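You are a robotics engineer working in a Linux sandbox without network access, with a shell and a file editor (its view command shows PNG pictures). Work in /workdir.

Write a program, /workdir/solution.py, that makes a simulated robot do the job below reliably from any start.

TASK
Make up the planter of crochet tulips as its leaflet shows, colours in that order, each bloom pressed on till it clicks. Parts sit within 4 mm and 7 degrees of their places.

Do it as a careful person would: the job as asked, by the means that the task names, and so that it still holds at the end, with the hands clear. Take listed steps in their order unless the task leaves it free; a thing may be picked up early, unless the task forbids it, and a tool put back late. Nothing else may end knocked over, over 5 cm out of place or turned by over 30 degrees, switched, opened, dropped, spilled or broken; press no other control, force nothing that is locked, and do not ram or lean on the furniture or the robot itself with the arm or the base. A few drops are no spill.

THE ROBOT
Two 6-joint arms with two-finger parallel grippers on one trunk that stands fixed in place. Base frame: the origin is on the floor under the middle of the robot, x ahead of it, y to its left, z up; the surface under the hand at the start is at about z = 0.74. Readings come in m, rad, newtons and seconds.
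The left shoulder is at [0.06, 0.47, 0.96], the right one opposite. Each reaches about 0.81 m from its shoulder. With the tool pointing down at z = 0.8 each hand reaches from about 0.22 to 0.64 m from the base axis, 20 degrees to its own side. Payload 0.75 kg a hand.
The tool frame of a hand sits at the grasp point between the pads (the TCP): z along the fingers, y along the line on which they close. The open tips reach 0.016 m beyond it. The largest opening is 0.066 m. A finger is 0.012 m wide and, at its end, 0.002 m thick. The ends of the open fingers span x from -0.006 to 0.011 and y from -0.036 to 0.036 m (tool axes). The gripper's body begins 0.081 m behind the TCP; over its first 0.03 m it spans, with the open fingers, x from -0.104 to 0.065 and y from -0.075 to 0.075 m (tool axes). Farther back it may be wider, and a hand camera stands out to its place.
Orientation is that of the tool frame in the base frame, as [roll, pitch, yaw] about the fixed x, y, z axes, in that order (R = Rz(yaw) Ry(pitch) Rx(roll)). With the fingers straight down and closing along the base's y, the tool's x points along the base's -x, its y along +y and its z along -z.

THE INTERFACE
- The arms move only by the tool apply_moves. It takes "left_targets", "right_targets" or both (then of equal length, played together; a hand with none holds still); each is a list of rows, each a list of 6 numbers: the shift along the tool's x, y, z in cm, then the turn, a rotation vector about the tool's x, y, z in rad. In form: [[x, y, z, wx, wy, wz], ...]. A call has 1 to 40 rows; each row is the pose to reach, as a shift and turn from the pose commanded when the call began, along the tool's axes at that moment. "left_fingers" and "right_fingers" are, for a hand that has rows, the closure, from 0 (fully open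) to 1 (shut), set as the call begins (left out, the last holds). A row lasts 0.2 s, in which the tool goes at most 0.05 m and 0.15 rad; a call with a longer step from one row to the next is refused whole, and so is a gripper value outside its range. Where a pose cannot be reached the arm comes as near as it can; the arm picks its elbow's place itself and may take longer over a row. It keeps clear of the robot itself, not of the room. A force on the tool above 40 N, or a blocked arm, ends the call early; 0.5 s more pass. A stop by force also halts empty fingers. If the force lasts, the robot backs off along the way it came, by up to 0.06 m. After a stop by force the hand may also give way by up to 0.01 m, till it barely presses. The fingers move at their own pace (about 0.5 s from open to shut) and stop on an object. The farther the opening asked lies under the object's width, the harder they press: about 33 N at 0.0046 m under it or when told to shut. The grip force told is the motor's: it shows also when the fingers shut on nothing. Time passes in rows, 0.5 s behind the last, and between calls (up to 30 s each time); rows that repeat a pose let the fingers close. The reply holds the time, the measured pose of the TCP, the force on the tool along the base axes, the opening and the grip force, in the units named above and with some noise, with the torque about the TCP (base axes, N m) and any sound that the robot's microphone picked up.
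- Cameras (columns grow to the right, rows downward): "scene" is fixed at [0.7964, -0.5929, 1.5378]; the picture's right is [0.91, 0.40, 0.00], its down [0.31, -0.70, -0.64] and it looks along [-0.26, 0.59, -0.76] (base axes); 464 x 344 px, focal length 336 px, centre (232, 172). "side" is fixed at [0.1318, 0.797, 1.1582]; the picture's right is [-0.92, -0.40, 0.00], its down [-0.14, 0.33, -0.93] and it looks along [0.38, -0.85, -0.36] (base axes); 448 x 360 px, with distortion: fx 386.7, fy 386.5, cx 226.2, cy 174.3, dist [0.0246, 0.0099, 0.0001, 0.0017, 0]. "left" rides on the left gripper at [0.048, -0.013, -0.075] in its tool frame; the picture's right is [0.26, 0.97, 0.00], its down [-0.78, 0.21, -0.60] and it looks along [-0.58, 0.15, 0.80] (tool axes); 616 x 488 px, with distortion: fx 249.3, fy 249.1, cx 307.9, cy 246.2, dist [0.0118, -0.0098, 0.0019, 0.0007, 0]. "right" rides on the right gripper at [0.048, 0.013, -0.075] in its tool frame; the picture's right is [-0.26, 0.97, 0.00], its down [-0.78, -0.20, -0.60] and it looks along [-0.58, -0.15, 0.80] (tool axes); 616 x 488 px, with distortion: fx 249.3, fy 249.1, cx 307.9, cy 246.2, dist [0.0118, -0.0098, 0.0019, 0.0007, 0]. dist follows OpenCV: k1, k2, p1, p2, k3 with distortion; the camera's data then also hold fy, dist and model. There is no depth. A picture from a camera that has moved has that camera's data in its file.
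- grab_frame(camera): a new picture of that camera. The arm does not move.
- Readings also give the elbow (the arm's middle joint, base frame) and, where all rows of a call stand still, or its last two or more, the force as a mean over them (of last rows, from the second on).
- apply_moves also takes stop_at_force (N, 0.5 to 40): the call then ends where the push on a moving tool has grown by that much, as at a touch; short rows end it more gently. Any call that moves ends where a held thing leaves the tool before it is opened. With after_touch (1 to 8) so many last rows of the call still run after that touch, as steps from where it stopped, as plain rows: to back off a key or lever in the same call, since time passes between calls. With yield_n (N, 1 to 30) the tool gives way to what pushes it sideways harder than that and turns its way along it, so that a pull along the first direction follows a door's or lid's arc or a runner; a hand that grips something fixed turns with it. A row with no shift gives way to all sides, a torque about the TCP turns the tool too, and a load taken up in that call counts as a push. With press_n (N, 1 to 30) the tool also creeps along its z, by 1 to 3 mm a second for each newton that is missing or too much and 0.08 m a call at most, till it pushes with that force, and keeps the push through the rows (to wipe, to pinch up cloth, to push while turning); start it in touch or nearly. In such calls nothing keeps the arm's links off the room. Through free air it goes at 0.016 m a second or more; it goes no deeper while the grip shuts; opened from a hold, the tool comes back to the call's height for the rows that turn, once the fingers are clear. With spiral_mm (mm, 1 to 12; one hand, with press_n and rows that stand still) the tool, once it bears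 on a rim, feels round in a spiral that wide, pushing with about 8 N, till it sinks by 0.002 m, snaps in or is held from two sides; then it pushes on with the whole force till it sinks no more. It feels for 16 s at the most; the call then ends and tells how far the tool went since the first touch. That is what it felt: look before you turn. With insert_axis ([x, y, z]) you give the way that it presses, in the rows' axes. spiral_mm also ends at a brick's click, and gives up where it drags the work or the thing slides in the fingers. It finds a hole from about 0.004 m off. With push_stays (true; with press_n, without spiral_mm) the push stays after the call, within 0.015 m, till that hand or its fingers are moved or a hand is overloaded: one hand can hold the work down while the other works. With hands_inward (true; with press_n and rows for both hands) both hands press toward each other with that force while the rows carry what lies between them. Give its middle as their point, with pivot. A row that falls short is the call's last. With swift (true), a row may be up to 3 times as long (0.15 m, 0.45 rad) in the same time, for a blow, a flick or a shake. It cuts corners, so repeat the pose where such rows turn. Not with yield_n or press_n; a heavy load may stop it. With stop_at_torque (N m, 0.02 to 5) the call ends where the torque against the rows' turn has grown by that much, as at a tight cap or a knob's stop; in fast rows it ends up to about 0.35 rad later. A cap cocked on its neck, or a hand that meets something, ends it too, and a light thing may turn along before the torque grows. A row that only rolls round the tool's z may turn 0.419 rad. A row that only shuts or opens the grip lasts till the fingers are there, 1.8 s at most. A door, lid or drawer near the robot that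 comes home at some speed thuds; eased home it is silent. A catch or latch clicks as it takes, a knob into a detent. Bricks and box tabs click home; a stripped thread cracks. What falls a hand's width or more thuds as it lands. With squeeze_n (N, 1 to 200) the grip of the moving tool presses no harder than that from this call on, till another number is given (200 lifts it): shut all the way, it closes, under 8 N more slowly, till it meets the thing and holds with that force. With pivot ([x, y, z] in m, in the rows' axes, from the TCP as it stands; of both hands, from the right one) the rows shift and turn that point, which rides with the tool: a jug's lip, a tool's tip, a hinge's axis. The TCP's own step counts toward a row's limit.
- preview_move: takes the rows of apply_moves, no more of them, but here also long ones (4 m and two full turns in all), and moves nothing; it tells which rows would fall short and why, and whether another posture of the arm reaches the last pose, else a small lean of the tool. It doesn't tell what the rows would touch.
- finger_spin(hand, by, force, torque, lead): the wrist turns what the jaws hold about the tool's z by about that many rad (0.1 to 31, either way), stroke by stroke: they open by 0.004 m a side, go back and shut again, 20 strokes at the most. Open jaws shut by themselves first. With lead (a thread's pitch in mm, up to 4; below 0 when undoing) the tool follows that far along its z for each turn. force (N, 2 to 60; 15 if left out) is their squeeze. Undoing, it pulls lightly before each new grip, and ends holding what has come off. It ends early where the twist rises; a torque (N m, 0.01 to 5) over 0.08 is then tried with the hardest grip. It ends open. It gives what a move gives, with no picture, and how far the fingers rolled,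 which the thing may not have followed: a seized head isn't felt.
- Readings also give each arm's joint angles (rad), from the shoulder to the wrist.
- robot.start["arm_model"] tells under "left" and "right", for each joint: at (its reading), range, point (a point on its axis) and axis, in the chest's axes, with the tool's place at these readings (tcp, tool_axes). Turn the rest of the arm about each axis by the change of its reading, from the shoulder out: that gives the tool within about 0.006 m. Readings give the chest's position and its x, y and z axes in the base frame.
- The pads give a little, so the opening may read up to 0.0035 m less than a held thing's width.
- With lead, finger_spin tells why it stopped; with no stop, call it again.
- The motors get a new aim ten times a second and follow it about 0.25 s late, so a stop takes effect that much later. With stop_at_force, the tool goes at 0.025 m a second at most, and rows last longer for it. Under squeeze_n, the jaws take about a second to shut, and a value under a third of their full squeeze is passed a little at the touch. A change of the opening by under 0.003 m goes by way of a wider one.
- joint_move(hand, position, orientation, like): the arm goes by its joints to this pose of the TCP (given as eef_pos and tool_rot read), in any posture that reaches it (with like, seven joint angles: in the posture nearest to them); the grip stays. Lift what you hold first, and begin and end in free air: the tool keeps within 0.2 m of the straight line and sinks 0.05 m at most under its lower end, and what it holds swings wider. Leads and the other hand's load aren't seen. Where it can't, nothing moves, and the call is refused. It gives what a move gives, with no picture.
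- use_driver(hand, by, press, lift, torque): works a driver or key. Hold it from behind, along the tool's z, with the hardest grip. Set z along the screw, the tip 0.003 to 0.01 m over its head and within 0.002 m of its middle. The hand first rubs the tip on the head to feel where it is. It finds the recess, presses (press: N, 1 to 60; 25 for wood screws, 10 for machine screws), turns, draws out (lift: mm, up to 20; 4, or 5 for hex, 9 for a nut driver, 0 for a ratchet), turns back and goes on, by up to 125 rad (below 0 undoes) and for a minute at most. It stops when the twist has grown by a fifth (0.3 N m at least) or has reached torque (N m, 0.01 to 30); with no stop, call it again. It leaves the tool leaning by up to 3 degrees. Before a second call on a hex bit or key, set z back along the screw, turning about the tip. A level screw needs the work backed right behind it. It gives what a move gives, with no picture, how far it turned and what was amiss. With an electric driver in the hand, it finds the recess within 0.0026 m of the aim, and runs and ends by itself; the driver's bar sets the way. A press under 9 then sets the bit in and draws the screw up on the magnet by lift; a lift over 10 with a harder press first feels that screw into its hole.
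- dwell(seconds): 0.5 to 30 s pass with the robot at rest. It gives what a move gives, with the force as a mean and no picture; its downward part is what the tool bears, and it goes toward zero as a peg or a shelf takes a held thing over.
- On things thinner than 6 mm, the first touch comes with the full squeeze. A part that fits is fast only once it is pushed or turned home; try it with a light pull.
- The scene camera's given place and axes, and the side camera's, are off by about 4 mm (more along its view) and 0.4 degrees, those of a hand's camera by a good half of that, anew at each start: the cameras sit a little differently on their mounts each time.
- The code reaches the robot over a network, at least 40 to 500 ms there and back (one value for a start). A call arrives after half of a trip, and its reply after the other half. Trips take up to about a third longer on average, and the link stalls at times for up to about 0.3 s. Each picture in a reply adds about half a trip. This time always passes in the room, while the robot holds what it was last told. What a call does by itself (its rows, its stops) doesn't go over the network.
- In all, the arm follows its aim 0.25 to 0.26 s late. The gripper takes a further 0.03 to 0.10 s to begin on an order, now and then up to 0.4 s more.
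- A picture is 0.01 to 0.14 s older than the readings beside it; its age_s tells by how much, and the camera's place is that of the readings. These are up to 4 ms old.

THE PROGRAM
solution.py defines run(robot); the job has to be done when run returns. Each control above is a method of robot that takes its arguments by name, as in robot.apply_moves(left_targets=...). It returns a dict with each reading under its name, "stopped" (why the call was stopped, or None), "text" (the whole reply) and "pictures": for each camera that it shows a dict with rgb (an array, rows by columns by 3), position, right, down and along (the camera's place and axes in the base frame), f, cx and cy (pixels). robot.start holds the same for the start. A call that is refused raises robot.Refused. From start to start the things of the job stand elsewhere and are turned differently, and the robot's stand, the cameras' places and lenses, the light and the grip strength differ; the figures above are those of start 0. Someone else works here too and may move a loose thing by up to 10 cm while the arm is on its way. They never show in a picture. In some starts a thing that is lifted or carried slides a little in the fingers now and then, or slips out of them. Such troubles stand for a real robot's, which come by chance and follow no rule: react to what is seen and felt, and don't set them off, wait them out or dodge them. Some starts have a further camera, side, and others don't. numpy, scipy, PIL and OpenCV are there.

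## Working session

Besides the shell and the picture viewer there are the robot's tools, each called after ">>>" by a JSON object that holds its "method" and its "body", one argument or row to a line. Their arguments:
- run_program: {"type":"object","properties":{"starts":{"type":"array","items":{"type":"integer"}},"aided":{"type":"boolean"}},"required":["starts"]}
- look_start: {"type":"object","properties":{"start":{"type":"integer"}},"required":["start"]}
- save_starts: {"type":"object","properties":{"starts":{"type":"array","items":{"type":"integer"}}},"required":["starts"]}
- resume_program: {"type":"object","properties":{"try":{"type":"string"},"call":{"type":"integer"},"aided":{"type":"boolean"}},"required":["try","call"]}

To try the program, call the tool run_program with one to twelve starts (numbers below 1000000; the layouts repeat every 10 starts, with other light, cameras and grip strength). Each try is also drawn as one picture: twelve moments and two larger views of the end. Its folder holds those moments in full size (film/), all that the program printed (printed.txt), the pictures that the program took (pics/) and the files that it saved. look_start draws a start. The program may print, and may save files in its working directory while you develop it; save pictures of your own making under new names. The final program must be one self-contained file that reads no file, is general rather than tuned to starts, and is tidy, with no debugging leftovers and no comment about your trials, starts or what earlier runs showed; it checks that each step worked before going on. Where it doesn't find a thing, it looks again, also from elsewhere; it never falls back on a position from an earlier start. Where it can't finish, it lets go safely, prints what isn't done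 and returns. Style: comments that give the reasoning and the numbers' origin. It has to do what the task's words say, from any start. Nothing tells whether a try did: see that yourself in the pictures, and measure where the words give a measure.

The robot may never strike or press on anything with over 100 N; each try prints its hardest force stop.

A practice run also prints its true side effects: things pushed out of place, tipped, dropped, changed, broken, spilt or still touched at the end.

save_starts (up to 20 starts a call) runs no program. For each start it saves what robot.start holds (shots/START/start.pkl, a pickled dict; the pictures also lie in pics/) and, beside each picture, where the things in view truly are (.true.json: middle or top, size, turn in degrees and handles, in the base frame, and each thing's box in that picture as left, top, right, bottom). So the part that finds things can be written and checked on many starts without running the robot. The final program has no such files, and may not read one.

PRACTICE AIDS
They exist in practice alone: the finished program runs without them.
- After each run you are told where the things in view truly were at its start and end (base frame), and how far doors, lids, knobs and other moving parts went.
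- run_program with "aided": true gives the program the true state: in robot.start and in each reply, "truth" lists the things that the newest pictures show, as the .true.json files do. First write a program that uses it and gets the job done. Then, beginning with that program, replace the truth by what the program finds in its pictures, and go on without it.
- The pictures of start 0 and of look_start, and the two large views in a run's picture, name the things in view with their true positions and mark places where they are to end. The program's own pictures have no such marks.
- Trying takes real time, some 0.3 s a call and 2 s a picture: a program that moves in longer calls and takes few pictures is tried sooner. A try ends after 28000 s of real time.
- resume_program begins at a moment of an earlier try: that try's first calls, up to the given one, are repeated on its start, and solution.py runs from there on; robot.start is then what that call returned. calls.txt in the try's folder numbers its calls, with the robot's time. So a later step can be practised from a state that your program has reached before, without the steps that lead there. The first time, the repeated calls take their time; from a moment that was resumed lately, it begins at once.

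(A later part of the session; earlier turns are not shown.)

```bash
cd /workdir && cat src/50_planning.py src/42_kinds.py
```

```text
# ----------------------------------------------------------------------------
# Planning: room for the hand, routes, holds and places to watch from
# ----------------------------------------------------------------------------

LEAST_ROOM, GOOD_ROOM = 1.5 * MM, 12 * MM  # at a slow, measured pose
TRAVEL_ROOM = 20 * MM  # on the move, where the arm trails and cuts corners
TRAVEL_HEIGHT = 85 * MM  # over the tallest loose part, which someone may have moved
LINK_RADIUS = 40 * MM
BETWEEN_ARMS = 15 * MM  # extra, since the robot's own guard bends the moves before they touch


class NoWay(Trouble):
    """The arm has not moved, as it found no free way."""


def link_axes(arm, q):
    """Points along the upper arm and the forearm."""
    elbow, wrist = arm.chain.links(q)[:2]
    share = np.linspace(0, 1, 9)[:, None]
    return np.concatenate([elbow[..., None, :] + share * (end - elbow)[..., None, :]
                           for end in (arm.chain.shoulder, wrist)], axis=-2)


def hand_corners(opening):
    finger = FINGER.corners + [0, opening / 2, 0]
    return np.vstack([finger, finger * [1, -1, 1], HAND_BODY.corners])


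def height(tools, opening, load=None):
    """The gap between hand and table in each pose; load holds points of a held part, in the tool frame."""
    points = np.vstack([hand_corners(opening)] + [load] * (load is not None))
    return (tools.R[..., 2, :] @ points.T).min(-1) + tools.p[..., 2] - TABLE_Z


def tightness(room):
    """What speaks against a pose with so little room."""
    return np.where(room < LEAST_ROOM, np.inf, 3 * np.maximum(1 - room / GOOD_ROOM, 0) ** 2)


def arm_skin(arm, q, opening):
    """Points on the surface of an arm and its hand."""
    finger = FINGER.skin[::3] + [0, opening / 2, 0]
    hand = np.vstack([finger, finger * [1, -1, 1], HAND_BODY.skin[::12]])
    ball = LINK_RADIUS * unit([way for way in itertools.product((-1, 0, 1), repeat=3) if any(way)])
    return np.vstack([arm.chain.tool(q).place(hand), (link_axes(arm, q)[:, None] + ball).reshape(-1, 3)])


class Space:
    """The things that one arm has to keep clear of: the table, points on things and on the other arm."""

    def __init__(self, arm, things, other_arm=np.zeros((0, 3))):
        self.arm = arm
        self.tree = cKDTree(np.vstack([things, other_arm]))
        self.points = np.ascontiguousarray(self.tree.data.T, np.float32)
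        self.extra = np.r_[np.zeros(len(things)), np.full(len(other_arm), BETWEEN_ARMS)]

    def room(self, q, opening, load=None, enough=TRAVEL_ROOM):
        """The smallest gap to anything in each posture, up to enough."""
        tools, corners = self.arm.chain.tool(q), hand_corners(opening)
        room = np.minimum(height(tools, opening, load), self._gaps(link_axes(self.arm, q), LINK_RADIUS, enough))
        if load is not None:
            room = np.minimum(room, self._gaps(tools.place(load), 2 * MM, enough))
        low, high = corners.min(0) - enough - BETWEEN_ARMS, corners.max(0) + enough + BETWEEN_ARMS
        for k in np.flatnonzero(room > 0):
            x, y, z = np.float32(tools.R[k].T) @ self.points - np.float32(tools.p[k] @ tools.R[k])[:, None]
            y = np.abs(y)
            near = np.flatnonzero((x > low[0]) & (x < high[0]) & (y < high[1]) & (z > low[2]) & (z < high[2]))
            local = np.c_[x[near], y[near], z[near]]
            gaps = np.minimum(HAND_BODY.gap(local), FINGER.gap(local - [0, opening / 2, 0]))
            room[k] = (gaps - self.extra[near]).min(initial=room[k])
        return room

    def _gaps(self, centres, radius, enough):
        gaps, nearest = self.tree.query(centres, distance_upper_bound=enough + BETWEEN_ARMS + radius)
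        return (gaps - radius - np.r_[self.extra, 0][nearest]).min(-1, initial=enough)

    def route(self, start, goal, opening, load=None):
        """Postures from start to goal: the shortest free way over a few points between them.

        The ends may be tight and low; the room and the height asked for grow with the distance from them.
        """
        chain, ends = self.arm.chain, np.array([start, goal])
        tools, end_room = chain.tool(ends), self.room(ends, opening, load)
        end_height = height(tools, opening, load)
        vias = [chain.solve(tools.shifted(UP * up * MM - tools.R[..., 2] * back * MM))
                for up, back in ((0, 50), (0, 100), (50, 0), (50, 50), (100, 0), (60, 120), (170, 60))]
        random = np.random.default_rng(0)
        mixes = random.dirichlet([1] * 3, 30) @ np.vstack([vias[-1], self.arm.parked]) + random.normal(0, 0.15, (30, 6))
        nodes = np.vstack(vias + [self.arm.parked, mixes])
        nodes = np.vstack([ends, nodes[chain.possible(nodes)]])
        sweep = length((nodes[:, None] - nodes) * [0.5, 0.5, 0.4, 0.15, 0.2, 0.1])  # about what the hand moves
        cost, free = sweep + 0.03, set()

        def leg(i, j):
            return np.linspace(nodes[i], nodes[j], int(sweep[i, j] / (12 * MM)) + 3)

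        def blocked(i, j):
            q = leg(i, j)
            way = chain.tool(q).p[:, None] - tools.p
            need = np.minimum((end_room - 2 * MM + 0.25 * np.maximum(length(way) - 60 * MM, 0)).min(1), TRAVEL_ROOM)
            high = np.minimum((end_height - 10 * MM + 0.5 * length(way[..., :2])).min(1), TRAVEL_HEIGHT)
            return (height(chain.tool(q), opening, load) < high).any() or (self.room(q, opening, load) < need).any()

        while True:
            before = sparse.csgraph.dijkstra(cost, indices=0, return_predecessors=True)[1]
            if before[1] < 0:
                raise NoWay(f"there is no free way for the {self.arm.side} arm")
            way = [1]
            while way[0]:
                way.insert(0, before[way[0]])
            for i, j in zip(way, way[1:]):
                if (i, j) not in free and blocked(i, j):
                    cost[i, j] = cost[j, i] = np.inf
                    break
                free.add((i, j))
            else:
                return np.vstack([leg(i, j)[1:] for i, j in zip(way, way[1:])])


SETTING_RISE = 30 * MM  # a part is set down on the table from so high
WIDE, LOOSE = 16 * MM, 8 * MM  # the spare opening with which the hand comes to a part and leaves it
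WITHDRAWAL = (12 * MM, 40 * MM)  # an opened hand leaves by so much up and back


def backed_off(tools, away):
    """Tool poses shifted up and back by away, but not toward either jaw."""
    across = tools.R[..., 1]
    return tools.shifted((UP - across * across[..., 2:]) * away[0] - tools.R[..., 2] * away[1])


class Stop:
    """The ways in which an arm could take a part from some places, or leave it there.

    There is a way for each place, each turn in which the part looks the same and
    each hold. At first a way costs only the arm's strain and the nearness of the table;
    the room between other things, which is slow to work out, is added on demand.
    """

    def __init__(self, space, kind, places, holds, rise=None):
        """Without rise the part is taken; else it is brought down from so high above."""
        self.space, self.arm, self.holds, self.checked = space, space.arm, holds, set()
        self.rise, self.away, self.spare = (kind.lift, kind.approach, WIDE) if rise is None else (rise, WITHDRAWAL, LOOSE)
        self.places = kind.turned(places)
        chain, tools = self.arm.chain, self.places[:, :, None] @ stacked([hold.tool for hold in holds])
        near = length(tools.p - chain.hand * tools.R[..., 2] - chain.shoulder) < chain.upper + chain.fore
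        sensible = near & (tools.R[..., 2, 2] < -0.25) & (np.abs(tools.R[..., 2, 1]) < 0.45)  # from above, jaws fairly level
        q = self.postures(tools[sensible])
        # Where the wrist would spin on so short a way, it is nearly straight in between.
        smooth = np.abs(q - q[:, :1]).max((1, 2), initial=0) < 1.2
        strain = chain.strain(q)
        self.strain, self.cost = np.full((2,) + sensible.shape, np.inf)
        self.strain[sensible] = np.where(smooth, (strain[:, 0] + strain.max(1)) / 2, np.inf)
        self.cost[sensible] = self.strain[sensible] + tightness(height(tools[sensible], holds[0].width + self.spare))

    def postures(self, tools):
        """At the part, on the open hand's way (two) and on the part's way straight up (three)."""
        poses = [backed_off(tools, np.multiply(self.away, share)) for share in (0, 0.35, 1)]
        poses += [tools.shifted(UP * self.rise * share) for share in (0.15, 0.5, 1)]
        return self.arm.chain.solve(stacked(poses, tools.p.ndim - 1))

    def check(self, way):
        space, hold = self.space, self.holds[way[2]]
        q = self.postures(self.places[way[:2]] @ hold.tool)
        room = space.room(q[:3], hold.opening(self.spare), enough=GOOD_ROOM).min()
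        if room > LEAST_ROOM:
            room = min(room, space.room(q[3:], hold.width, enough=GOOD_ROOM).min())
        self.cost[way] = self.strain[way] + tightness(room)
        self.checked.add(way)

    def best(self):
        """The cheapest way: its place, turn and hold."""
        while True:
            way = np.unravel_index(self.cost.argmin(), self.cost.shape)
            if way in self.checked or np.isinf(self.cost[way]):
                return way
            self.check(way)

    def cheapest(self):
        return self.cost[self.best()]


@dataclass
class Move:
    """The first move of a plan: an arm takes a part at source and leaves it at target."""
    cost: float = np.inf  # of the whole plan
    arm: Arm = None
    hold: Hold = None
    source: Pose = None
    target: Pose = None
    last: bool = True


def first_move(starts, goals, goal_cost=0.0, puts=(), picks=(), stage_cost=0.0, direct=True):
    """The cheapest plan from starts to goals, with up to two rests on the table between.

    starts, goals, puts and picks have a Stop for each arm; a grip is
    an arm together with a hold. Room is checked only along the best plan so far.
    """
    def costs(stops):
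        return np.concatenate([stop.cost.min(1) for stop in stops], axis=1)  # by place and grip

    def way(stops, place, grip):
        side, hold = divmod(grip, len(starts[0].holds))
        return stops[side], (place, stops[side].cost[place, :, hold].argmin(), hold)

    dislike = np.array([hold.dislike for stop in starts for hold in stop.holds])
    while True:
        start, goal = costs(starts)[0] + dislike, costs(goals) + np.reshape(goal_cost, (-1, 1))
        onward, resting = [goal.min(0)], []
        if puts:
            put, pick = costs(puts), costs(picks) + dislike
            for _ in range(2):
                resting.append((pick + onward[-1]).min(1) + stage_cost)
                via = (put + resting[-1][:, None]).min(0)
                onward.append(np.minimum(onward[0], via))
            if not direct:
                onward[-1] = via
        grip = (start + onward[-1]).argmin()
        total, plan = start[grip] + onward[-1][grip], [way(starts, 0, grip)]
        if np.isinf(total):
            return Move()
        for left in reversed(range(len(resting))):
            if onward[left + 1][grip] != onward[0][grip]:
                place = (put[:, grip] + resting[left]).argmin()
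                plan.append(way(puts, place, grip))
                grip = (pick[place] + onward[left]).argmin()
                plan.append(way(picks, place, grip))
        plan.append(way(goals, goal[:, grip].argmin(), grip))
        unchecked = [(stop, index) for stop, index in plan[:1] + plan[:0:-1] if index not in stop.checked]
        if not unchecked:
            (start, source), (end, target) = plan[:2]
            return Move(total, start.arm, start.holds[source[2]], start.places[source[:2]], end.places[target[:2]],
                        len(plan) == 2)
        stop, index = unchecked[0]
        stop.check(index)


def lookouts(space, points, parts, eyes, nearest, steepness):
    """Postures from which an arm's camera sees these points, the best first.

    A good one is near, is not hidden by the parts or a hand, and looks across
    the lines of sight from the eyes that have looked already, and down by about steepness.
    """
    arm, middle = space.arm, points.mean(0)
    around, up, far, lift, pan = (grid.ravel() for grid in np.meshgrid(
        np.arange(0, 360, 15) * DEG, np.array([22, 33, 45, 60]) * DEG, nearest * np.array([1, 1.25, 1.55, 1.95, 2.45, 3.4]),
        np.array([2, 12, 22]) * DEG, np.array([-25, 0, 25]) * DEG))
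    eye = middle + far[:, None] * (about(2, around) @ about(1, -up))[..., 0]
    tools = arm.looking(eye, eye + apply(about(2, pan), middle - eye), lift)
    q = arm.chain.solve(tools)
    strain = arm.chain.strain(q)
    able = strain < 2.5
    eye, tools, q, strain, around, up, far = (column[able] for column in (eye, tools, q, strain, around, up, far))
    seen = np.zeros(len(q))
    for point in points:
        rays = unit(eye - point)
        met = [hand_entry(arm.other.tool, arm.other.opening, point, rays),
               hand_entry(UPRIGHT, FULL_OPENING, arm.chain.mount().p, -apply(transposed(tools.R), rays), 4 * MM, body=False)]
        met += [part.met(point, rays) for part in parts]
        # What stands close behind is in the way too if it is green, like most that is measured.
        behind = [part.met(point, -rays, 2 * MM) for part in parts if part.kind in (STEM_KIND, LEAVES_KIND)]
        x, y, z = np.abs(apply(transposed(tools.R @ arm.chain.mount().R), rays).T)
        met.append(np.where((x < 1.1 * z) & (y < 0.85 * z), np.inf, 0))  # the picture spans 1.23 by 0.98 each way
        seen += np.isinf(np.min(met, axis=0)) * (1 - 0.7 * np.isfinite(np.min(behind + [far * np.inf], axis=0)))
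    worth = (seen / len(points)) ** 2 / far / (1 + strain / 2) / (1 + ((up - steepness) / (25 * DEG)) ** 2)
    for k, earlier in enumerate(eyes):
        apart = around - np.arctan2(*(earlier - middle)[1::-1])
        worth *= 0.1 + (np.sin(apart) ** 2 if k == 0 else np.minimum(wrap(apart) ** 2, 0.3))
    for k in np.argsort(-worth):
        if worth[k] > 0 and space.room(q[k:k + 1], FULL_OPENING)[0] >= TRAVEL_ROOM:
            yield q[k]


# ----------------------------------------------------------------------------
# The kinds of parts: how they may lie, be held and be fitted
# ----------------------------------------------------------------------------

PINCH = np.array([2, 0, 7]) * MM  # the middle of the fingers' pads, in the tool frame
FINGERTIP = np.array([-1, 0, 14.7]) * MM  # and a spot near their corner, for a stem that lies on the table
UPRIGHT = standing(0, 0, z=0)


@dataclass
class Hold:
    tool: Pose  # in the part's frame
    width: float  # what the opening reads
    dislike: float = 0.0
    fits: bool = True  # false if it serves only to move the part about on the table

    @property
    def tilt(self):
        return round(np.arccos(-self.tool.R[2, 2]) / DEG)

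    def opening(self, spare):
        return min(self.width + spare, FULL_OPENING)


def pinch(point_mm, width_mm, tilt, heading=0, bank=0, spot=PINCH, **options):
    """The hold of a part's point at a spot of the fingers, with the tool leaning so (degrees) and banked about the part's x."""
    R = about(0, bank * DEG) @ leaning(heading * DEG, tilt * DEG)
    return Hold(Pose(np.multiply(point_mm, MM) - R @ spot, R), width_mm * MM, **options)


def lying(shape, middle_mm, down=(1, 0, 0)):
    """The pose in which a shape lies on the face that is met going down from its centre of mass."""
    faces = ConvexHull(shape.corners).equations
    closing = np.maximum(faces[:, :3] @ down, 1e-9)
    face = faces[np.argmin(-(faces @ [0, 0, middle_mm * MM, 1]) / closing)]
    return Pose(-face[3] * UP, swing(face[:3], -UP))


@dataclass(eq=False)
class Kind:
    name: str
    shape: Solid
    turns: int  # in how many turns about its z it looks the same (24 stands for round)
    rests: list  # its poses on the table, the usual one first
    holds: list = ()
    fallen_holds: list = ()  # further ones for a part that has fallen over
    seat: float = 0.0  # height of its foot over the origin of what takes it
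    depth: float = 0.0  # how far it slides from the first touch to the seat
    drop: float = 0.0  # the last of that way, which it falls by itself
    gap: float = 14 * MM  # it is measured so far above its opening: clear of it, yet close to it in the pictures
    force: float = 0.0  # the push (N) that seats it
    clicks: bool = False
    sway: tuple = (1.5, 4, 1)  # degrees by which it may turn in the fingers: most about the line on which they close
    tips: np.ndarray = field(default_factory=lambda: np.zeros((1, 3)))  # the points that must hit the opening
    aim: float = 0.5 * MM  # and how well: a third of their play
    lift: float = 30 * MM  # how far it is lifted straight up when it is picked
    approach: tuple = (50 * MM, 10 * MM)  # the open hand comes from so far above and behind
    resting_cost: float = 2.5  # a rest on the table is worth avoiding as much as a strained posture

    @property
    def round(self):
        return self.turns > 2

    def turned(self, pose):
        """All poses in which the part looks as it does in pose; for a lying one, the first has y level."""
        up = pose.R[..., 2, :]
        first = np.arctan2(up[..., 1], up[..., 0]) * self.round * (np.abs(up[..., 2]) < 0.9)
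        angles = first[..., None] + 2 * np.pi * np.arange(self.turns) / self.turns
        return Pose(pose.p[..., None, :], pose.R[..., None, :, :]) @ standing(0, 0, angles, 0)

    def like(self, pose, model):
        """The pose that looks like pose and is nearest to model."""
        if self.round:
            return Pose(pose.p, swing(model.R[:, 2], pose.R[:, 2]) @ model.R)
        poses = self.turned(pose)
        return poses[np.argmax(poses.R[:, :, 0] @ model.R[:, 0])]


# Seats and depths: the planter's floor is 8 mm thick and its rim 46 mm high; the
# pad's holes are 36.5 mm deep; a stem is 135 mm long, the last 12 mm being its pin.
# The pad is let go before the fingers meet the rim; a high pinch gets it out again. The
# fingers must lean by 40 degrees or more to keep the hand off a stem that rises above them.
# A part that has fallen over is taken with any tilt; below 0, the camera is on the other side.
FALLEN_TILTS = (75, 90, -90, -105, -120, -135)
PLANTER_KIND = Kind("planter", PLANTER, 2, [UPRIGHT],
                    [pinch((along, wall, 38), 7.8, tilt, heading, dislike=(along / 45) ** 2)
                     for along in range(-100, 101, 20) for wall in (-34.6, 34.6)
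                     for tilt in (15, 30, 40) for heading in (0, 180)], lift=0)
RACK_KIND = Kind("rack", RACK, 2, [UPRIGHT])
PAD_KIND = Kind("pad", PAD, 2, [UPRIGHT],
                [pinch((along, 0, height), 57.8, tilt, dislike=(along / 30) ** 2 + (height - 42) / 8)
                 for along in range(20, -81, -20) for height, tilt in ((42, 10), (42, 25), (42, 36), (49, 45), (50.5, 25))],
                seat=8 * MM, depth=38 * MM, drop=11 * MM, gap=60 * MM,  # nearer, it would hide the planter
                force=6, tips=np.array([(-140, 0, 0), (140, 0, 0)]) * MM, aim=0.9 * MM)
STEM_KIND = Kind("stem", STEM, 24, [UPRIGHT.shifted(6 * MM * UP), lying(STEM, 60)],
                 [pinch((0, 0, height), 5.6, tilt, dislike=(height - 54) / 40 + max(tilt - 45, 0) / 25)
                  for height in (54, 70) for tilt in (38, 45, 53, 62)],
                 [pinch((0, 0, 68), 5.6, tilt, spot=FINGERTIP, fits=0 < tilt < 75) for tilt in (45, 55, 65) + FALLEN_TILTS],
                 seat=16 * MM, depth=36.5 * MM, force=5, lift=45 * MM, approach=(10 * MM, 45 * MM), resting_cost=12)
# A leaf pair's sleeve can be pinched only with the blades between the jaws. One that
# faces the wrong way for that is first moved by a blade, which slopes by 22 degrees.
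LEAVES_KIND = Kind("leaf pair", LEAVES, 2, [UPRIGHT, lying(LEAVES, 24)],
                   [pinch((0, 0, 17), 17.5, tilt, 90) for tilt in (10, 25, 36, 40, 45, 52)]
                   + [pinch((0, 0, 17), 17.5, tilt, 90 + askew, dislike=1) for tilt in (45, 52) for askew in (-12, 12)]
                   + [pinch((near, 17.5, 46), 2.5, tilt, heading, -22, dislike=0.5, fits=False)
                      for tilt in (45, 55, 65, 72) for heading, near in ((0, -2.5), (180, 2.5))],
                   [pinch((near * np.sign(tilt), 17.5, 46), 2.5, tilt, heading, -22, dislike=0.5, fits=False)
                    for tilt in FALLEN_TILTS[1:] for heading, near in ((0, -2.5), (180, 2.5))],
                   seat=36.5 * MM, depth=98.5 * MM, force=4, sway=(1.5, 4, 8), aim=0.8 * MM, approach=(50 * MM, 25 * MM))
TOADSTOOL_KIND = Kind("toadstool", TOADSTOOL, 24, [UPRIGHT, lying(TOADSTOOL, 40), lying(TOADSTOOL, 40, UP)],
                      [pinch((0, 0, 44), 32.5, tilt, dislike=abs(tilt - 45) / 100)
                       for tilt in (10, 25, 35, 45, 55, 65)],
                      [pinch((0, 0, 44), 32.5, tilt, dislike=0.3, fits=False) for tilt in FALLEN_TILTS + (-150,)],
                      seat=32.5 * MM, depth=20 * MM, force=5, resting_cost=5)
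BLOOM_KINDS = {colour: Kind(colour + " bloom", shape, 24, [UPRIGHT, lying(shape, 20), lying(shape, 20, UP)],
                            [pinch((0, 0, 24), 33, tilt, dislike=abs(tilt - 35) / 100)
                             for tilt in (10, 25, 35, 45, 52)]
                            + [pinch((0, 0, 28), 33, tilt, heading, dislike=0.3) for tilt in (56, 62) for heading in (0, 7.5)],
                            [pinch((0, 0, 22), 33, tilt, dislike=0.3, fits=False) for tilt in FALLEN_TILTS]
                            + [pinch((0, 0, 20), 39.5, 0, bank=bank, dislike=1, fits=False) for bank in (-90, 90)],  # end to end
                            seat=123 * MM, depth=12 * MM, force=14, clicks=True, aim=0.7 * MM,
                            sway=(0.7, 1, 1))  # its outline is too round to tell more
               for colour, shape in BLOOMS.items()}


def leftward(pose):
    """The planter or the pad turned end for end if need be, so that its first hole is on the robot's left."""
    return pose @ standing(0, 0, np.pi * (pose.R[..., 1, 0] < 0), 0)


@dataclass(eq=False)
class Part:
    kind: Kind
    pose: Pose = None  # where it was last seen
    lost: bool = True
    fitted: bool = False

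    @property
    def skin(self):
        return self.pose.place(self.kind.shape.skin)

    def met(self, eye, rays, swell=0.0):
        """How far along each ray from eye the part is met (inf if it is missed)."""
        shape, eye, rays = self.kind.shape, self.pose.local(eye), rays @ self.pose.R
        met, to_middle = np.full(len(rays), np.inf), shape.middle - eye
        near = to_middle @ to_middle - (rays @ to_middle) ** 2 < (shape.radius + swell) ** 2
        if near.any():
            met[near] = shape.entries(eye, rays[near], swell).min(1)
        return met


@dataclass(eq=False)
class Slot:
    """A place in the finished planter: on the part in the slot below, shifted by offset."""
    kind: Kind
    below: object = None
    offset: tuple = (0, 0, 0)
    part: Part = None
    tries: int = 0  # to put a part in
    corrections: int = 0  # of a part that was in
    clicked: bool = False
    done: bool = False  # its part has been seen to sit well

    @property
    def settled(self):
        """Whether it is done, or as good as five corrections could make it."""
        return self.done or self.part is not None and self.corrections >= 5

    def over(self, pose):
        return pose @ standing(*self.offset[:2], z=self.kind.seat + self.offset[2])

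    @property
    def depth(self):
        return self.kind.depth - self.offset[2]

    @property
    def hover(self):
        return self.depth + self.kind.gap

    @property
    def pose(self):
        return self.over(self.below.part.pose)

    @property
    def plumb(self):
        """Its pose if no stem leans."""
        return self.over(self.below.pose) if self.below.kind is STEM_KIND else self.pose

    def planned(self, site):
        """Its pose with the planter at site."""
        return self.over(self.below.planned(site)) if self.below else site
```

```bash
cd /workdir && cat src/60_bench.py src/45_finding.py
```

```text
# ----------------------------------------------------------------------------
# The bench: what is where, and looking and moving about on it
# ----------------------------------------------------------------------------

# Places of the left camera (x, y, z) and the spots on the table that it looks at
# (x, y); the right one mirrors them. They cover all that the arm can reach from
# several sides, and turn each joint enough to calibrate it.
SURVEY = np.array([(.25, .45, 1.10, .40, .45), (.45, .52, 1.12, .64, .47), (.42, .50, 1.05, .45, .10),
                   (.55, .40, 1.10, .50, .17), (.52, .33, 1.10, .70, .28), (.46, .16, 1.06, .76, .00),
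                   (.38, .12, 1.12, .56, .02), (.28, .08, 1.10, .40, -.06), (.32, .14, 1.05, .70, .20),
                   (.35, .22, 1.08, .50, .42), (.30, .25, 1.12, .48, .24), (.22, .30, 1.10, .30, .14),
                   (.24, .16, 1.10, .25, -.02), (.27, .42, 1.10, .26, .26), (.30, .42, 1.05, .62, .05)])

KIT = [PLANTER_KIND, PAD_KIND, RACK_KIND, *BLOOM_KINDS.values(), TOADSTOOL_KIND] + [LEAVES_KIND, STEM_KIND] * 5
SEEN_WELL = 0.4  # true parts have half of their outline or more confirmed, ghosts a quarter


class Bench:
    def __init__(self, robot):
        self.link = Link(robot)
        self.arms = list(self.link.arms.values())
        self.parts = [Part(kind) for kind in KIT]
        self.planter, self.pad, self.rack = self.parts[:3]
        self.clutter = Clutter()

    def placed(self, without=()):
        """The parts whose places are known, apart from those in a hand."""
        held = [arm.held for arm in self.arms]
        return [part for part in self.parts if not part.lost and part not in held and part not in without]

    def space(self, arm, without=(), other_postures=None, extra=()):
        """What an arm must avoid, with the other arm where it is or in the given postures."""
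        other = arm.other
        postures = [other.q] if other_postures is None else other_postures
        moving = [arm_skin(other, q, other.opening) for q in postures]
        if other.held:
            moving += [other.chain.tool(q).place(other.load) for q in postures]
        return Space(arm, np.vstack([self.clutter.skin, *extra] + [part.skin for part in self.placed(without)]),
                     np.vstack(moving))

    def go(self, arm, q, opening=None):
        """Take an arm to a posture by a free way, setting the fingers to opening where there is most room."""
        space = self.space(arm)
        if opening is not None and abs(opening - arm.opening) > 2 * MM:
            path = space.route(arm.q, q, min(arm.opening, opening))
            room = space.room(path, max(arm.opening, opening))
            roomy = np.argmax(room >= min(room.max(), TRAVEL_ROOM))
            if roomy:
                arm.follow(path[:roomy + 1])
            arm.fingers(opening)
        if np.abs(q - arm.q).max() > 0.02:
            arm.follow(space.route(arm.q, q, arm.opening, arm.load))

    def park(self, arm):
        self.go(arm, arm.parked)
        if not arm.aim_known:
            arm.regain_aim()

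    def retreat(self, arm):
        """Park an arm from wherever it got stuck."""
        for away in ((0, 0), (10 * MM, 30 * MM), (40 * MM, 0), (40 * MM, 30 * MM)):
            try:
                if any(away):
                    arm.straight(backed_off(arm.tool, away), stride=0.006, learn=False)
                return self.park(arm)
            except Trouble as trouble:
                print(f"While backing off: {trouble}.")

    def look(self, arm):
        """Take a picture, and note the loose parts that are no longer where they were."""
        view = arm.look()
        self.clutter.carve(view)
        for part in self.placed():
            if not part.fitted and length(part.pose.p - view.pose.p) < 0.45 and view.emptiness(part.skin) > 0.55:
                print(f"The {part.kind.name} has left its place.")
                part.lost = True
        return view

    def tour(self, shift=(0, 0, 0)):
        """Pictures of the whole table from above all things, with the cameras shifted so from their usual places."""
        views = []
        for arm in [arm for arm in self.arms if not arm.held]:
            mirror = np.array([1, np.sign(arm.chain.shoulder[1]), 1])
            self.park(arm.other)
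            for row in SURVEY:
                pose = arm.looking((row[:3] + shift) * mirror, np.r_[row[3:], TABLE_Z + 0.02] * mirror, 14 * DEG)
                q = arm.chain.solve(pose)
                if arm.chain.possible(q):
                    with contextlib.suppress(NoWay):
                        self.go(arm, q, FULL_OPENING)
                        views.append(arm.look())
            self.park(arm)
        return views

    def survey(self):
        """Calibrate the arms and find the kit. Returns the pictures."""
        for arm in self.arms:
            arm.follow(np.linspace(arm.q, arm.parked, 20), learn=False)
            arm.regain_aim()
        views = self.tour()
        for arm in self.arms:
            arm.learn_camera([view for view in views if view.arm is arm])
        calibrate(views, {arm.side: arm.chain for arm in self.arms})
        self.find_lost(Slices(views), standing_only=True)
        self.level(views)
        for view in views:
            self.clutter.carve(view)
        self.clutter.forget(self.placed())
        return views

    def level(self, views):
        """Calibration leaves the table a few mm off level: fit a plane through the parts' feet."""
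        feet = np.array([part.pose.p - part.kind.rests[0].p for part in self.placed()])
        if len(feet) < 8:
            raise Hopeless("the kit is not on the table")
        middle = feet.mean(0)
        slope = least_squares(lambda slope: (feet - middle) @ np.r_[slope[:2], 1] + slope[2], np.zeros(3),
                              loss="soft_l1", f_scale=1 * MM).x
        R = swing(unit(np.r_[slope[:2], 1]), UP)
        anchor = Pose(np.r_[middle[:2], TABLE_Z + slope[2]] - R @ middle, R)
        for arm in self.arms:
            arm.chain.anchor = anchor
        for thing in views + self.placed():
            thing.pose = anchor @ thing.pose
        for part in self.placed():
            guess = self.guess(part, 3)
            fit([guess], views, 3 * MM)
            part.pose = guess.pose

    def around(self, part):
        """The parts that may hide a part, and the green ones among them if it is green."""
        held = [arm.held for arm in self.arms if arm.held]
        for arm in self.arms:
            if arm.held:
                arm.held.pose = arm.tool @ arm.grip
        screens = [other for other in self.placed() + held if other is not part]
        return screens, [other for other in screens if {part.kind, other.kind} <= {STEM_KIND, LEAVES_KIND}]

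    def guess(self, part, shift_mm):
        """A guess that a part is where it was last seen, resting as it did."""
        kind, pose, lean = part.kind, part.pose, 2.5
        if part is self.pad and part.fitted:
            pose, lean = standing(*pose.p[:2], yaw_of(pose), pose.p[2]), 0.1
        elif abs(pose.R[2, 2]) > 0.99 and abs(part.skin[:, 2].min() - TABLE_Z) < 4 * MM:
            pose, lean = standing(*pose.p[:2], yaw_of(pose)) if pose.R[2, 2] > 0 else pose, 0.3
        swivel = np.clip(shift_mm * MM / length(kind.shape.corners[:, :2]).max() / DEG, 0.5, 6)
        return Guess(kind.shape, pose, spread((shift_mm, shift_mm, 1), (lean, lean, swivel)), None, *self.around(part))

    def planted_guess(self, part, rise_mm):
        """A guess that a part rides on the axis of its hole, in which a stem may lean. Leaves turn at a touch."""
        mouth = min(self.pad.pose.place(HOLES), key=lambda mouth: length(mouth[:2] - part.pose.p[:2]))
        return Guess(part.kind.shape, standing(*mouth[:2], yaw_of(part.pose), part.pose.p[2]),
                     spread((1.5, 1.5, rise_mm), (2, 2, 15 if part.kind is LEAVES_KIND else 1)),
                     Pose(mouth, np.eye(3)), *self.around(part))

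    def find_lost(self, slices, standing_only=False):
        lost = [part for part in self.parts if part.lost]
        for kind in dict.fromkeys(part.kind for part in lost):
            wanted = [part for part in lost if part.kind is kind]
            rests = kind.rests[:1] if standing_only else kind.rests
            taken = [part for part in self.placed() if not (part.fitted and self.planter.lost)]
            for part, guess in zip(wanted, slices.find(kind, len(wanted), rests, taken)):
                self.update(part, guess.pose)

    def search(self):
        """Find the parts that are lost, with the cameras at other places each time."""
        for shift in ((0, 0, 0), (-0.04, 0.04, -0.03), (0.03, -0.03, 0.03)):
            if any(part.lost for part in self.parts):
                self.find_lost(Slices(self.tour(shift)))
        lost = [part.kind.name for part in self.parts if part.lost]
        if lost:
            raise Hopeless(f"these can't be found: {', '.join(lost)}")

    def update(self, part, pose):
        """Note where a part is. All that is fitted rides with the planter and the pad."""
        if part is self.planter and part.pose or part is self.pad and part.fitted:
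            shift = part.kind.like(pose, part.pose) @ part.pose.inverse()
            shift.R = turn(rotvec_of(shift.R))  # or rounding errors would double at each update
            for rider in self.parts:
                if rider.fitted or rider is self.planter:
                    rider.pose = shift @ rider.pose
        else:
            part.pose = part.kind.like(pose, part.pose) if part.fitted else pose
        part.lost = False

    def watch(self, arm, points, eyes, nearest, without=(), other_postures=None, steepness=30 * DEG):
        """Take an arm to the best place from which it sees these points, and look."""
        space = self.space(arm, other_postures=other_postures)
        for q in itertools.islice(lookouts(space, points, self.placed(without), eyes, nearest, steepness), 6):
            try:
                self.go(arm, q, FULL_OPENING)
            except NoWay:
                continue
            return self.look(arm)
        raise Trouble(f"the {arm.side} arm has no place to watch from")


# ----------------------------------------------------------------------------
# Finding parts anywhere on the table
# ----------------------------------------------------------------------------

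class Slices:
    """What some views say about level slices of the space above the table.

    A point is inside a part if most views show the part's colour there. A view
    that shows the table there tells strongly that it is empty, while any other
    colour may just be something in front.
    """
    CELL = 3 * MM

    def __init__(self, views, low=(0.17, -0.55), high=(0.82, 0.68)):
        self.views, self.counts = views, {}
        self.cells = np.stack(np.meshgrid(*map(np.arange, low, high, [self.CELL] * 2), indexing="ij"), -1)

    def support(self, height, accepts):
        if height not in self.counts:
            points = np.insert(self.cells, 2, TABLE_Z + height, axis=-1)
            labels = np.array([view.labels_at(view.project(points)) for view in self.views], np.uint8)
            self.counts[height] = np.stack([(labels == k).sum(0, np.uint8) for k in COLOUR.values()], -1)
        against = np.array([{"table": 2.0, "hidden": 0.0}.get(name, 0.5) for name in COLOUR]) * ~accepts
        votes = self.counts[height] @ accepts.astype(np.float32)
        return (votes / (votes + self.counts[height] @ against + 0.5)).astype(np.float32)

    def candidates(self, shape, rest, yaws, count):
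        """The likeliest poses of a shape that lies as in rest, turned by one of the yaws."""
        heights = rest.place(shape.skin)[:, 2]
        heights = np.unique(np.maximum(np.round(np.percentile(heights, [25, 50, 75]) / (4 * MM)), 1)) * 4 * MM
        radius = int(length(rest.place(shape.corners)[:, :2]).max() / self.CELL) + 5
        patch = np.stack(np.meshgrid(*[np.arange(-radius, radius + 1) * self.CELL] * 2, indexing="ij"), -1)
        scores = np.zeros((len(yaws),) + self.cells.shape[:2], np.float32)
        for height in heights:
            gaps = shape.gaps(rest.local(np.insert(patch, 2, height, axis=-1)))
            core, ring = gaps.min(-1) < 0.5 * MM, np.abs(gaps.min(-1) - 9 * MM) < 3 * MM
            support = self.support(height, shape.accepts[gaps.argmin(-1)[core]].any(0))
            stencil = (core / max(core.sum(), 1) - ring / ring.sum()).astype(np.float32) / len(heights)
            for score, yaw in zip(scores, yaws):
                turning = cv2.getRotationMatrix2D((radius, radius), yaw / DEG, 1)
                score += cv2.filter2D(support, -1, cv2.warpAffine(stencil, turning, stencil.shape))
        best = scores.max(0)
        peaks = np.argwhere((best == ndimage.maximum_filter(best, 7)) & (best > 0.12))
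        peaks = peaks[np.argsort(-best[tuple(peaks.T)])][:count]
        return [standing(*self.cells[i, j], yaws[scores[:, i, j].argmax()]) @ rest for i, j in peaks]

    def find(self, kind, count, rests, taken=()):
        """Up to count fitted guesses of a kind, the best first, apart from the parts in taken."""
        guesses = []
        for rest in rests:
            upright = abs(rest.R[2, 2]) > 0.99
            period = 2 * np.pi / (kind.turns if upright else 1)
            yaws = [0] if upright and kind.round else np.arange(0, period, 7 * MM / length(kind.shape.corners[:, :2]).max())
            for pose in self.candidates(kind.shape, rest, yaws, count + len(taken) + 2):
                lean = 4 if kind is STEM_KIND or not upright else 0.5  # stems stand loose in their rack
                guesses.append(Guess(kind.shape, pose, spread((8, 8, 5), (lean, lean, 10)), screens=taken))
                fit(guesses[-1:], self.views)
        found, others = [], [(part.kind.shape, part.pose) for part in taken]
        for guess in sorted(guesses, key=lambda guess: -guess.agreement):
            skin = guess.pose.place(kind.shape.skin)
            shared = max([np.mean(shape.gap(pose.local(skin)) < 3 * MM) for shape, pose in others], default=0)
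            if guess.agreement > 0.35 and shared < 0.3 and len(found) < count:
                found.append(guess)
                others.append((kind.shape, guess.pose))
        return found


def read_leaflet(views):
    """The blooms' colours from left to right, or None if the leaflet is not seen well.

    Its panel "from above" shows the planter as a dark bar with a disc over each hole.
    """
    names = list(BLOOMS)
    corners = np.float32([(1, 1), (1, -1), (-1, -1), (-1, 1)]) * PLANTER.corners.max(0)[:2].astype(np.float32)
    dots = np.array(list(itertools.product((-5, 0, 5), repeat=2))) * MM
    votes = np.zeros((6, len(names)))
    for view in views:
        ink = ~np.isin(view.labels, [COLOUR[name] for name in ("white", "table", "hidden")])
        ink = cv2.morphologyEx(ink.astype(np.uint8), cv2.MORPH_CLOSE, np.ones((3, 3)))
        for contour in cv2.findContours(ink, cv2.RETR_LIST, cv2.CHAIN_APPROX_NONE)[0]:
            hull = cv2.convexHull(contour)
            quad = cv2.approxPolyDP(hull, 0.025 * cv2.arcLength(hull, True), True)[:, 0].astype(np.float32)
            if len(quad) != 4 or cv2.contourArea(contour) < max(300, 0.8 * cv2.contourArea(hull)):
                continue
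            # Begin with the short side that is farther to the left, and go round clockwise.
            sides, middles = length(np.roll(quad, -1, axis=0) - quad), view.rays((np.roll(quad, -1, axis=0) + quad) / 2)
            quad = np.roll(quad, -max(np.argsort(sides)[:2], key=lambda k: np.arctan2(*middles[k, 1::-1])), axis=0)
            discs = cv2.perspectiveTransform(HOLES[:, None, :2] + dots, cv2.getPerspectiveTransform(corners, quad))
            shares = (view.labels_at(discs)[..., None] == [COLOUR[name] for name in names]).mean(1)
            if shares[5, names.index("red")] > 0.3 and (shares[:5].max(0) > 0.3).sum() >= 4:
                votes += shares
    slots, colours = linear_sum_assignment(votes[:5], maximize=True)
    return [names[k] for k in colours] if (votes[slots, colours] > 0.6).sum() >= 4 else None


def level_gaps(things, points, most=0.1):
    """How far each point is from the nearest of things, seen from above."""
    cells = np.unique(np.round(things[:, :2] / (3 * MM)), axis=0) * 3 * MM
    return cKDTree(cells).query(points[..., :2], distance_upper_bound=most)[0].clip(max=most)


class Clutter:
    """Everything else on the table: a block of space, from which each view carves what it sees through."""
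    CELL = 10 * MM

    def __init__(self):
        self.cells = np.moveaxis(np.mgrid[0.1:0.92:self.CELL, -0.78:0.8:self.CELL,
                                          TABLE_Z + self.CELL / 2:TABLE_Z + 0.15:self.CELL], 0, -1)
        self.seen_through = np.zeros(self.cells.shape[:3], int)

    @property
    def filled(self):
        """One view may err, two don't; and nothing floats."""
        return np.logical_and.accumulate(self.seen_through < 2, axis=2)

    def carve(self, view):
        filled = self.filled
        self.seen_through[filled] += view.shows_table(self.cells[filled])

    def forget(self, parts):
        """Parts that are known by their shapes are no clutter, nor are the strips of table that they hide."""
        gaps = level_gaps(np.vstack([part.skin for part in parts]), self.cells[:, :, 0])
        self.seen_through[gaps < 15 * MM] = 2
        patches, count = ndimage.label(self.filled[..., 0])
        self.seen_through[ndimage.maximum(gaps, patches, np.arange(count + 1))[patches] < 45 * MM] = 2

    @property
    def skin(self):
        return self.cells[self.filled & ~ndimage.binary_erosion(self.filled)]
```

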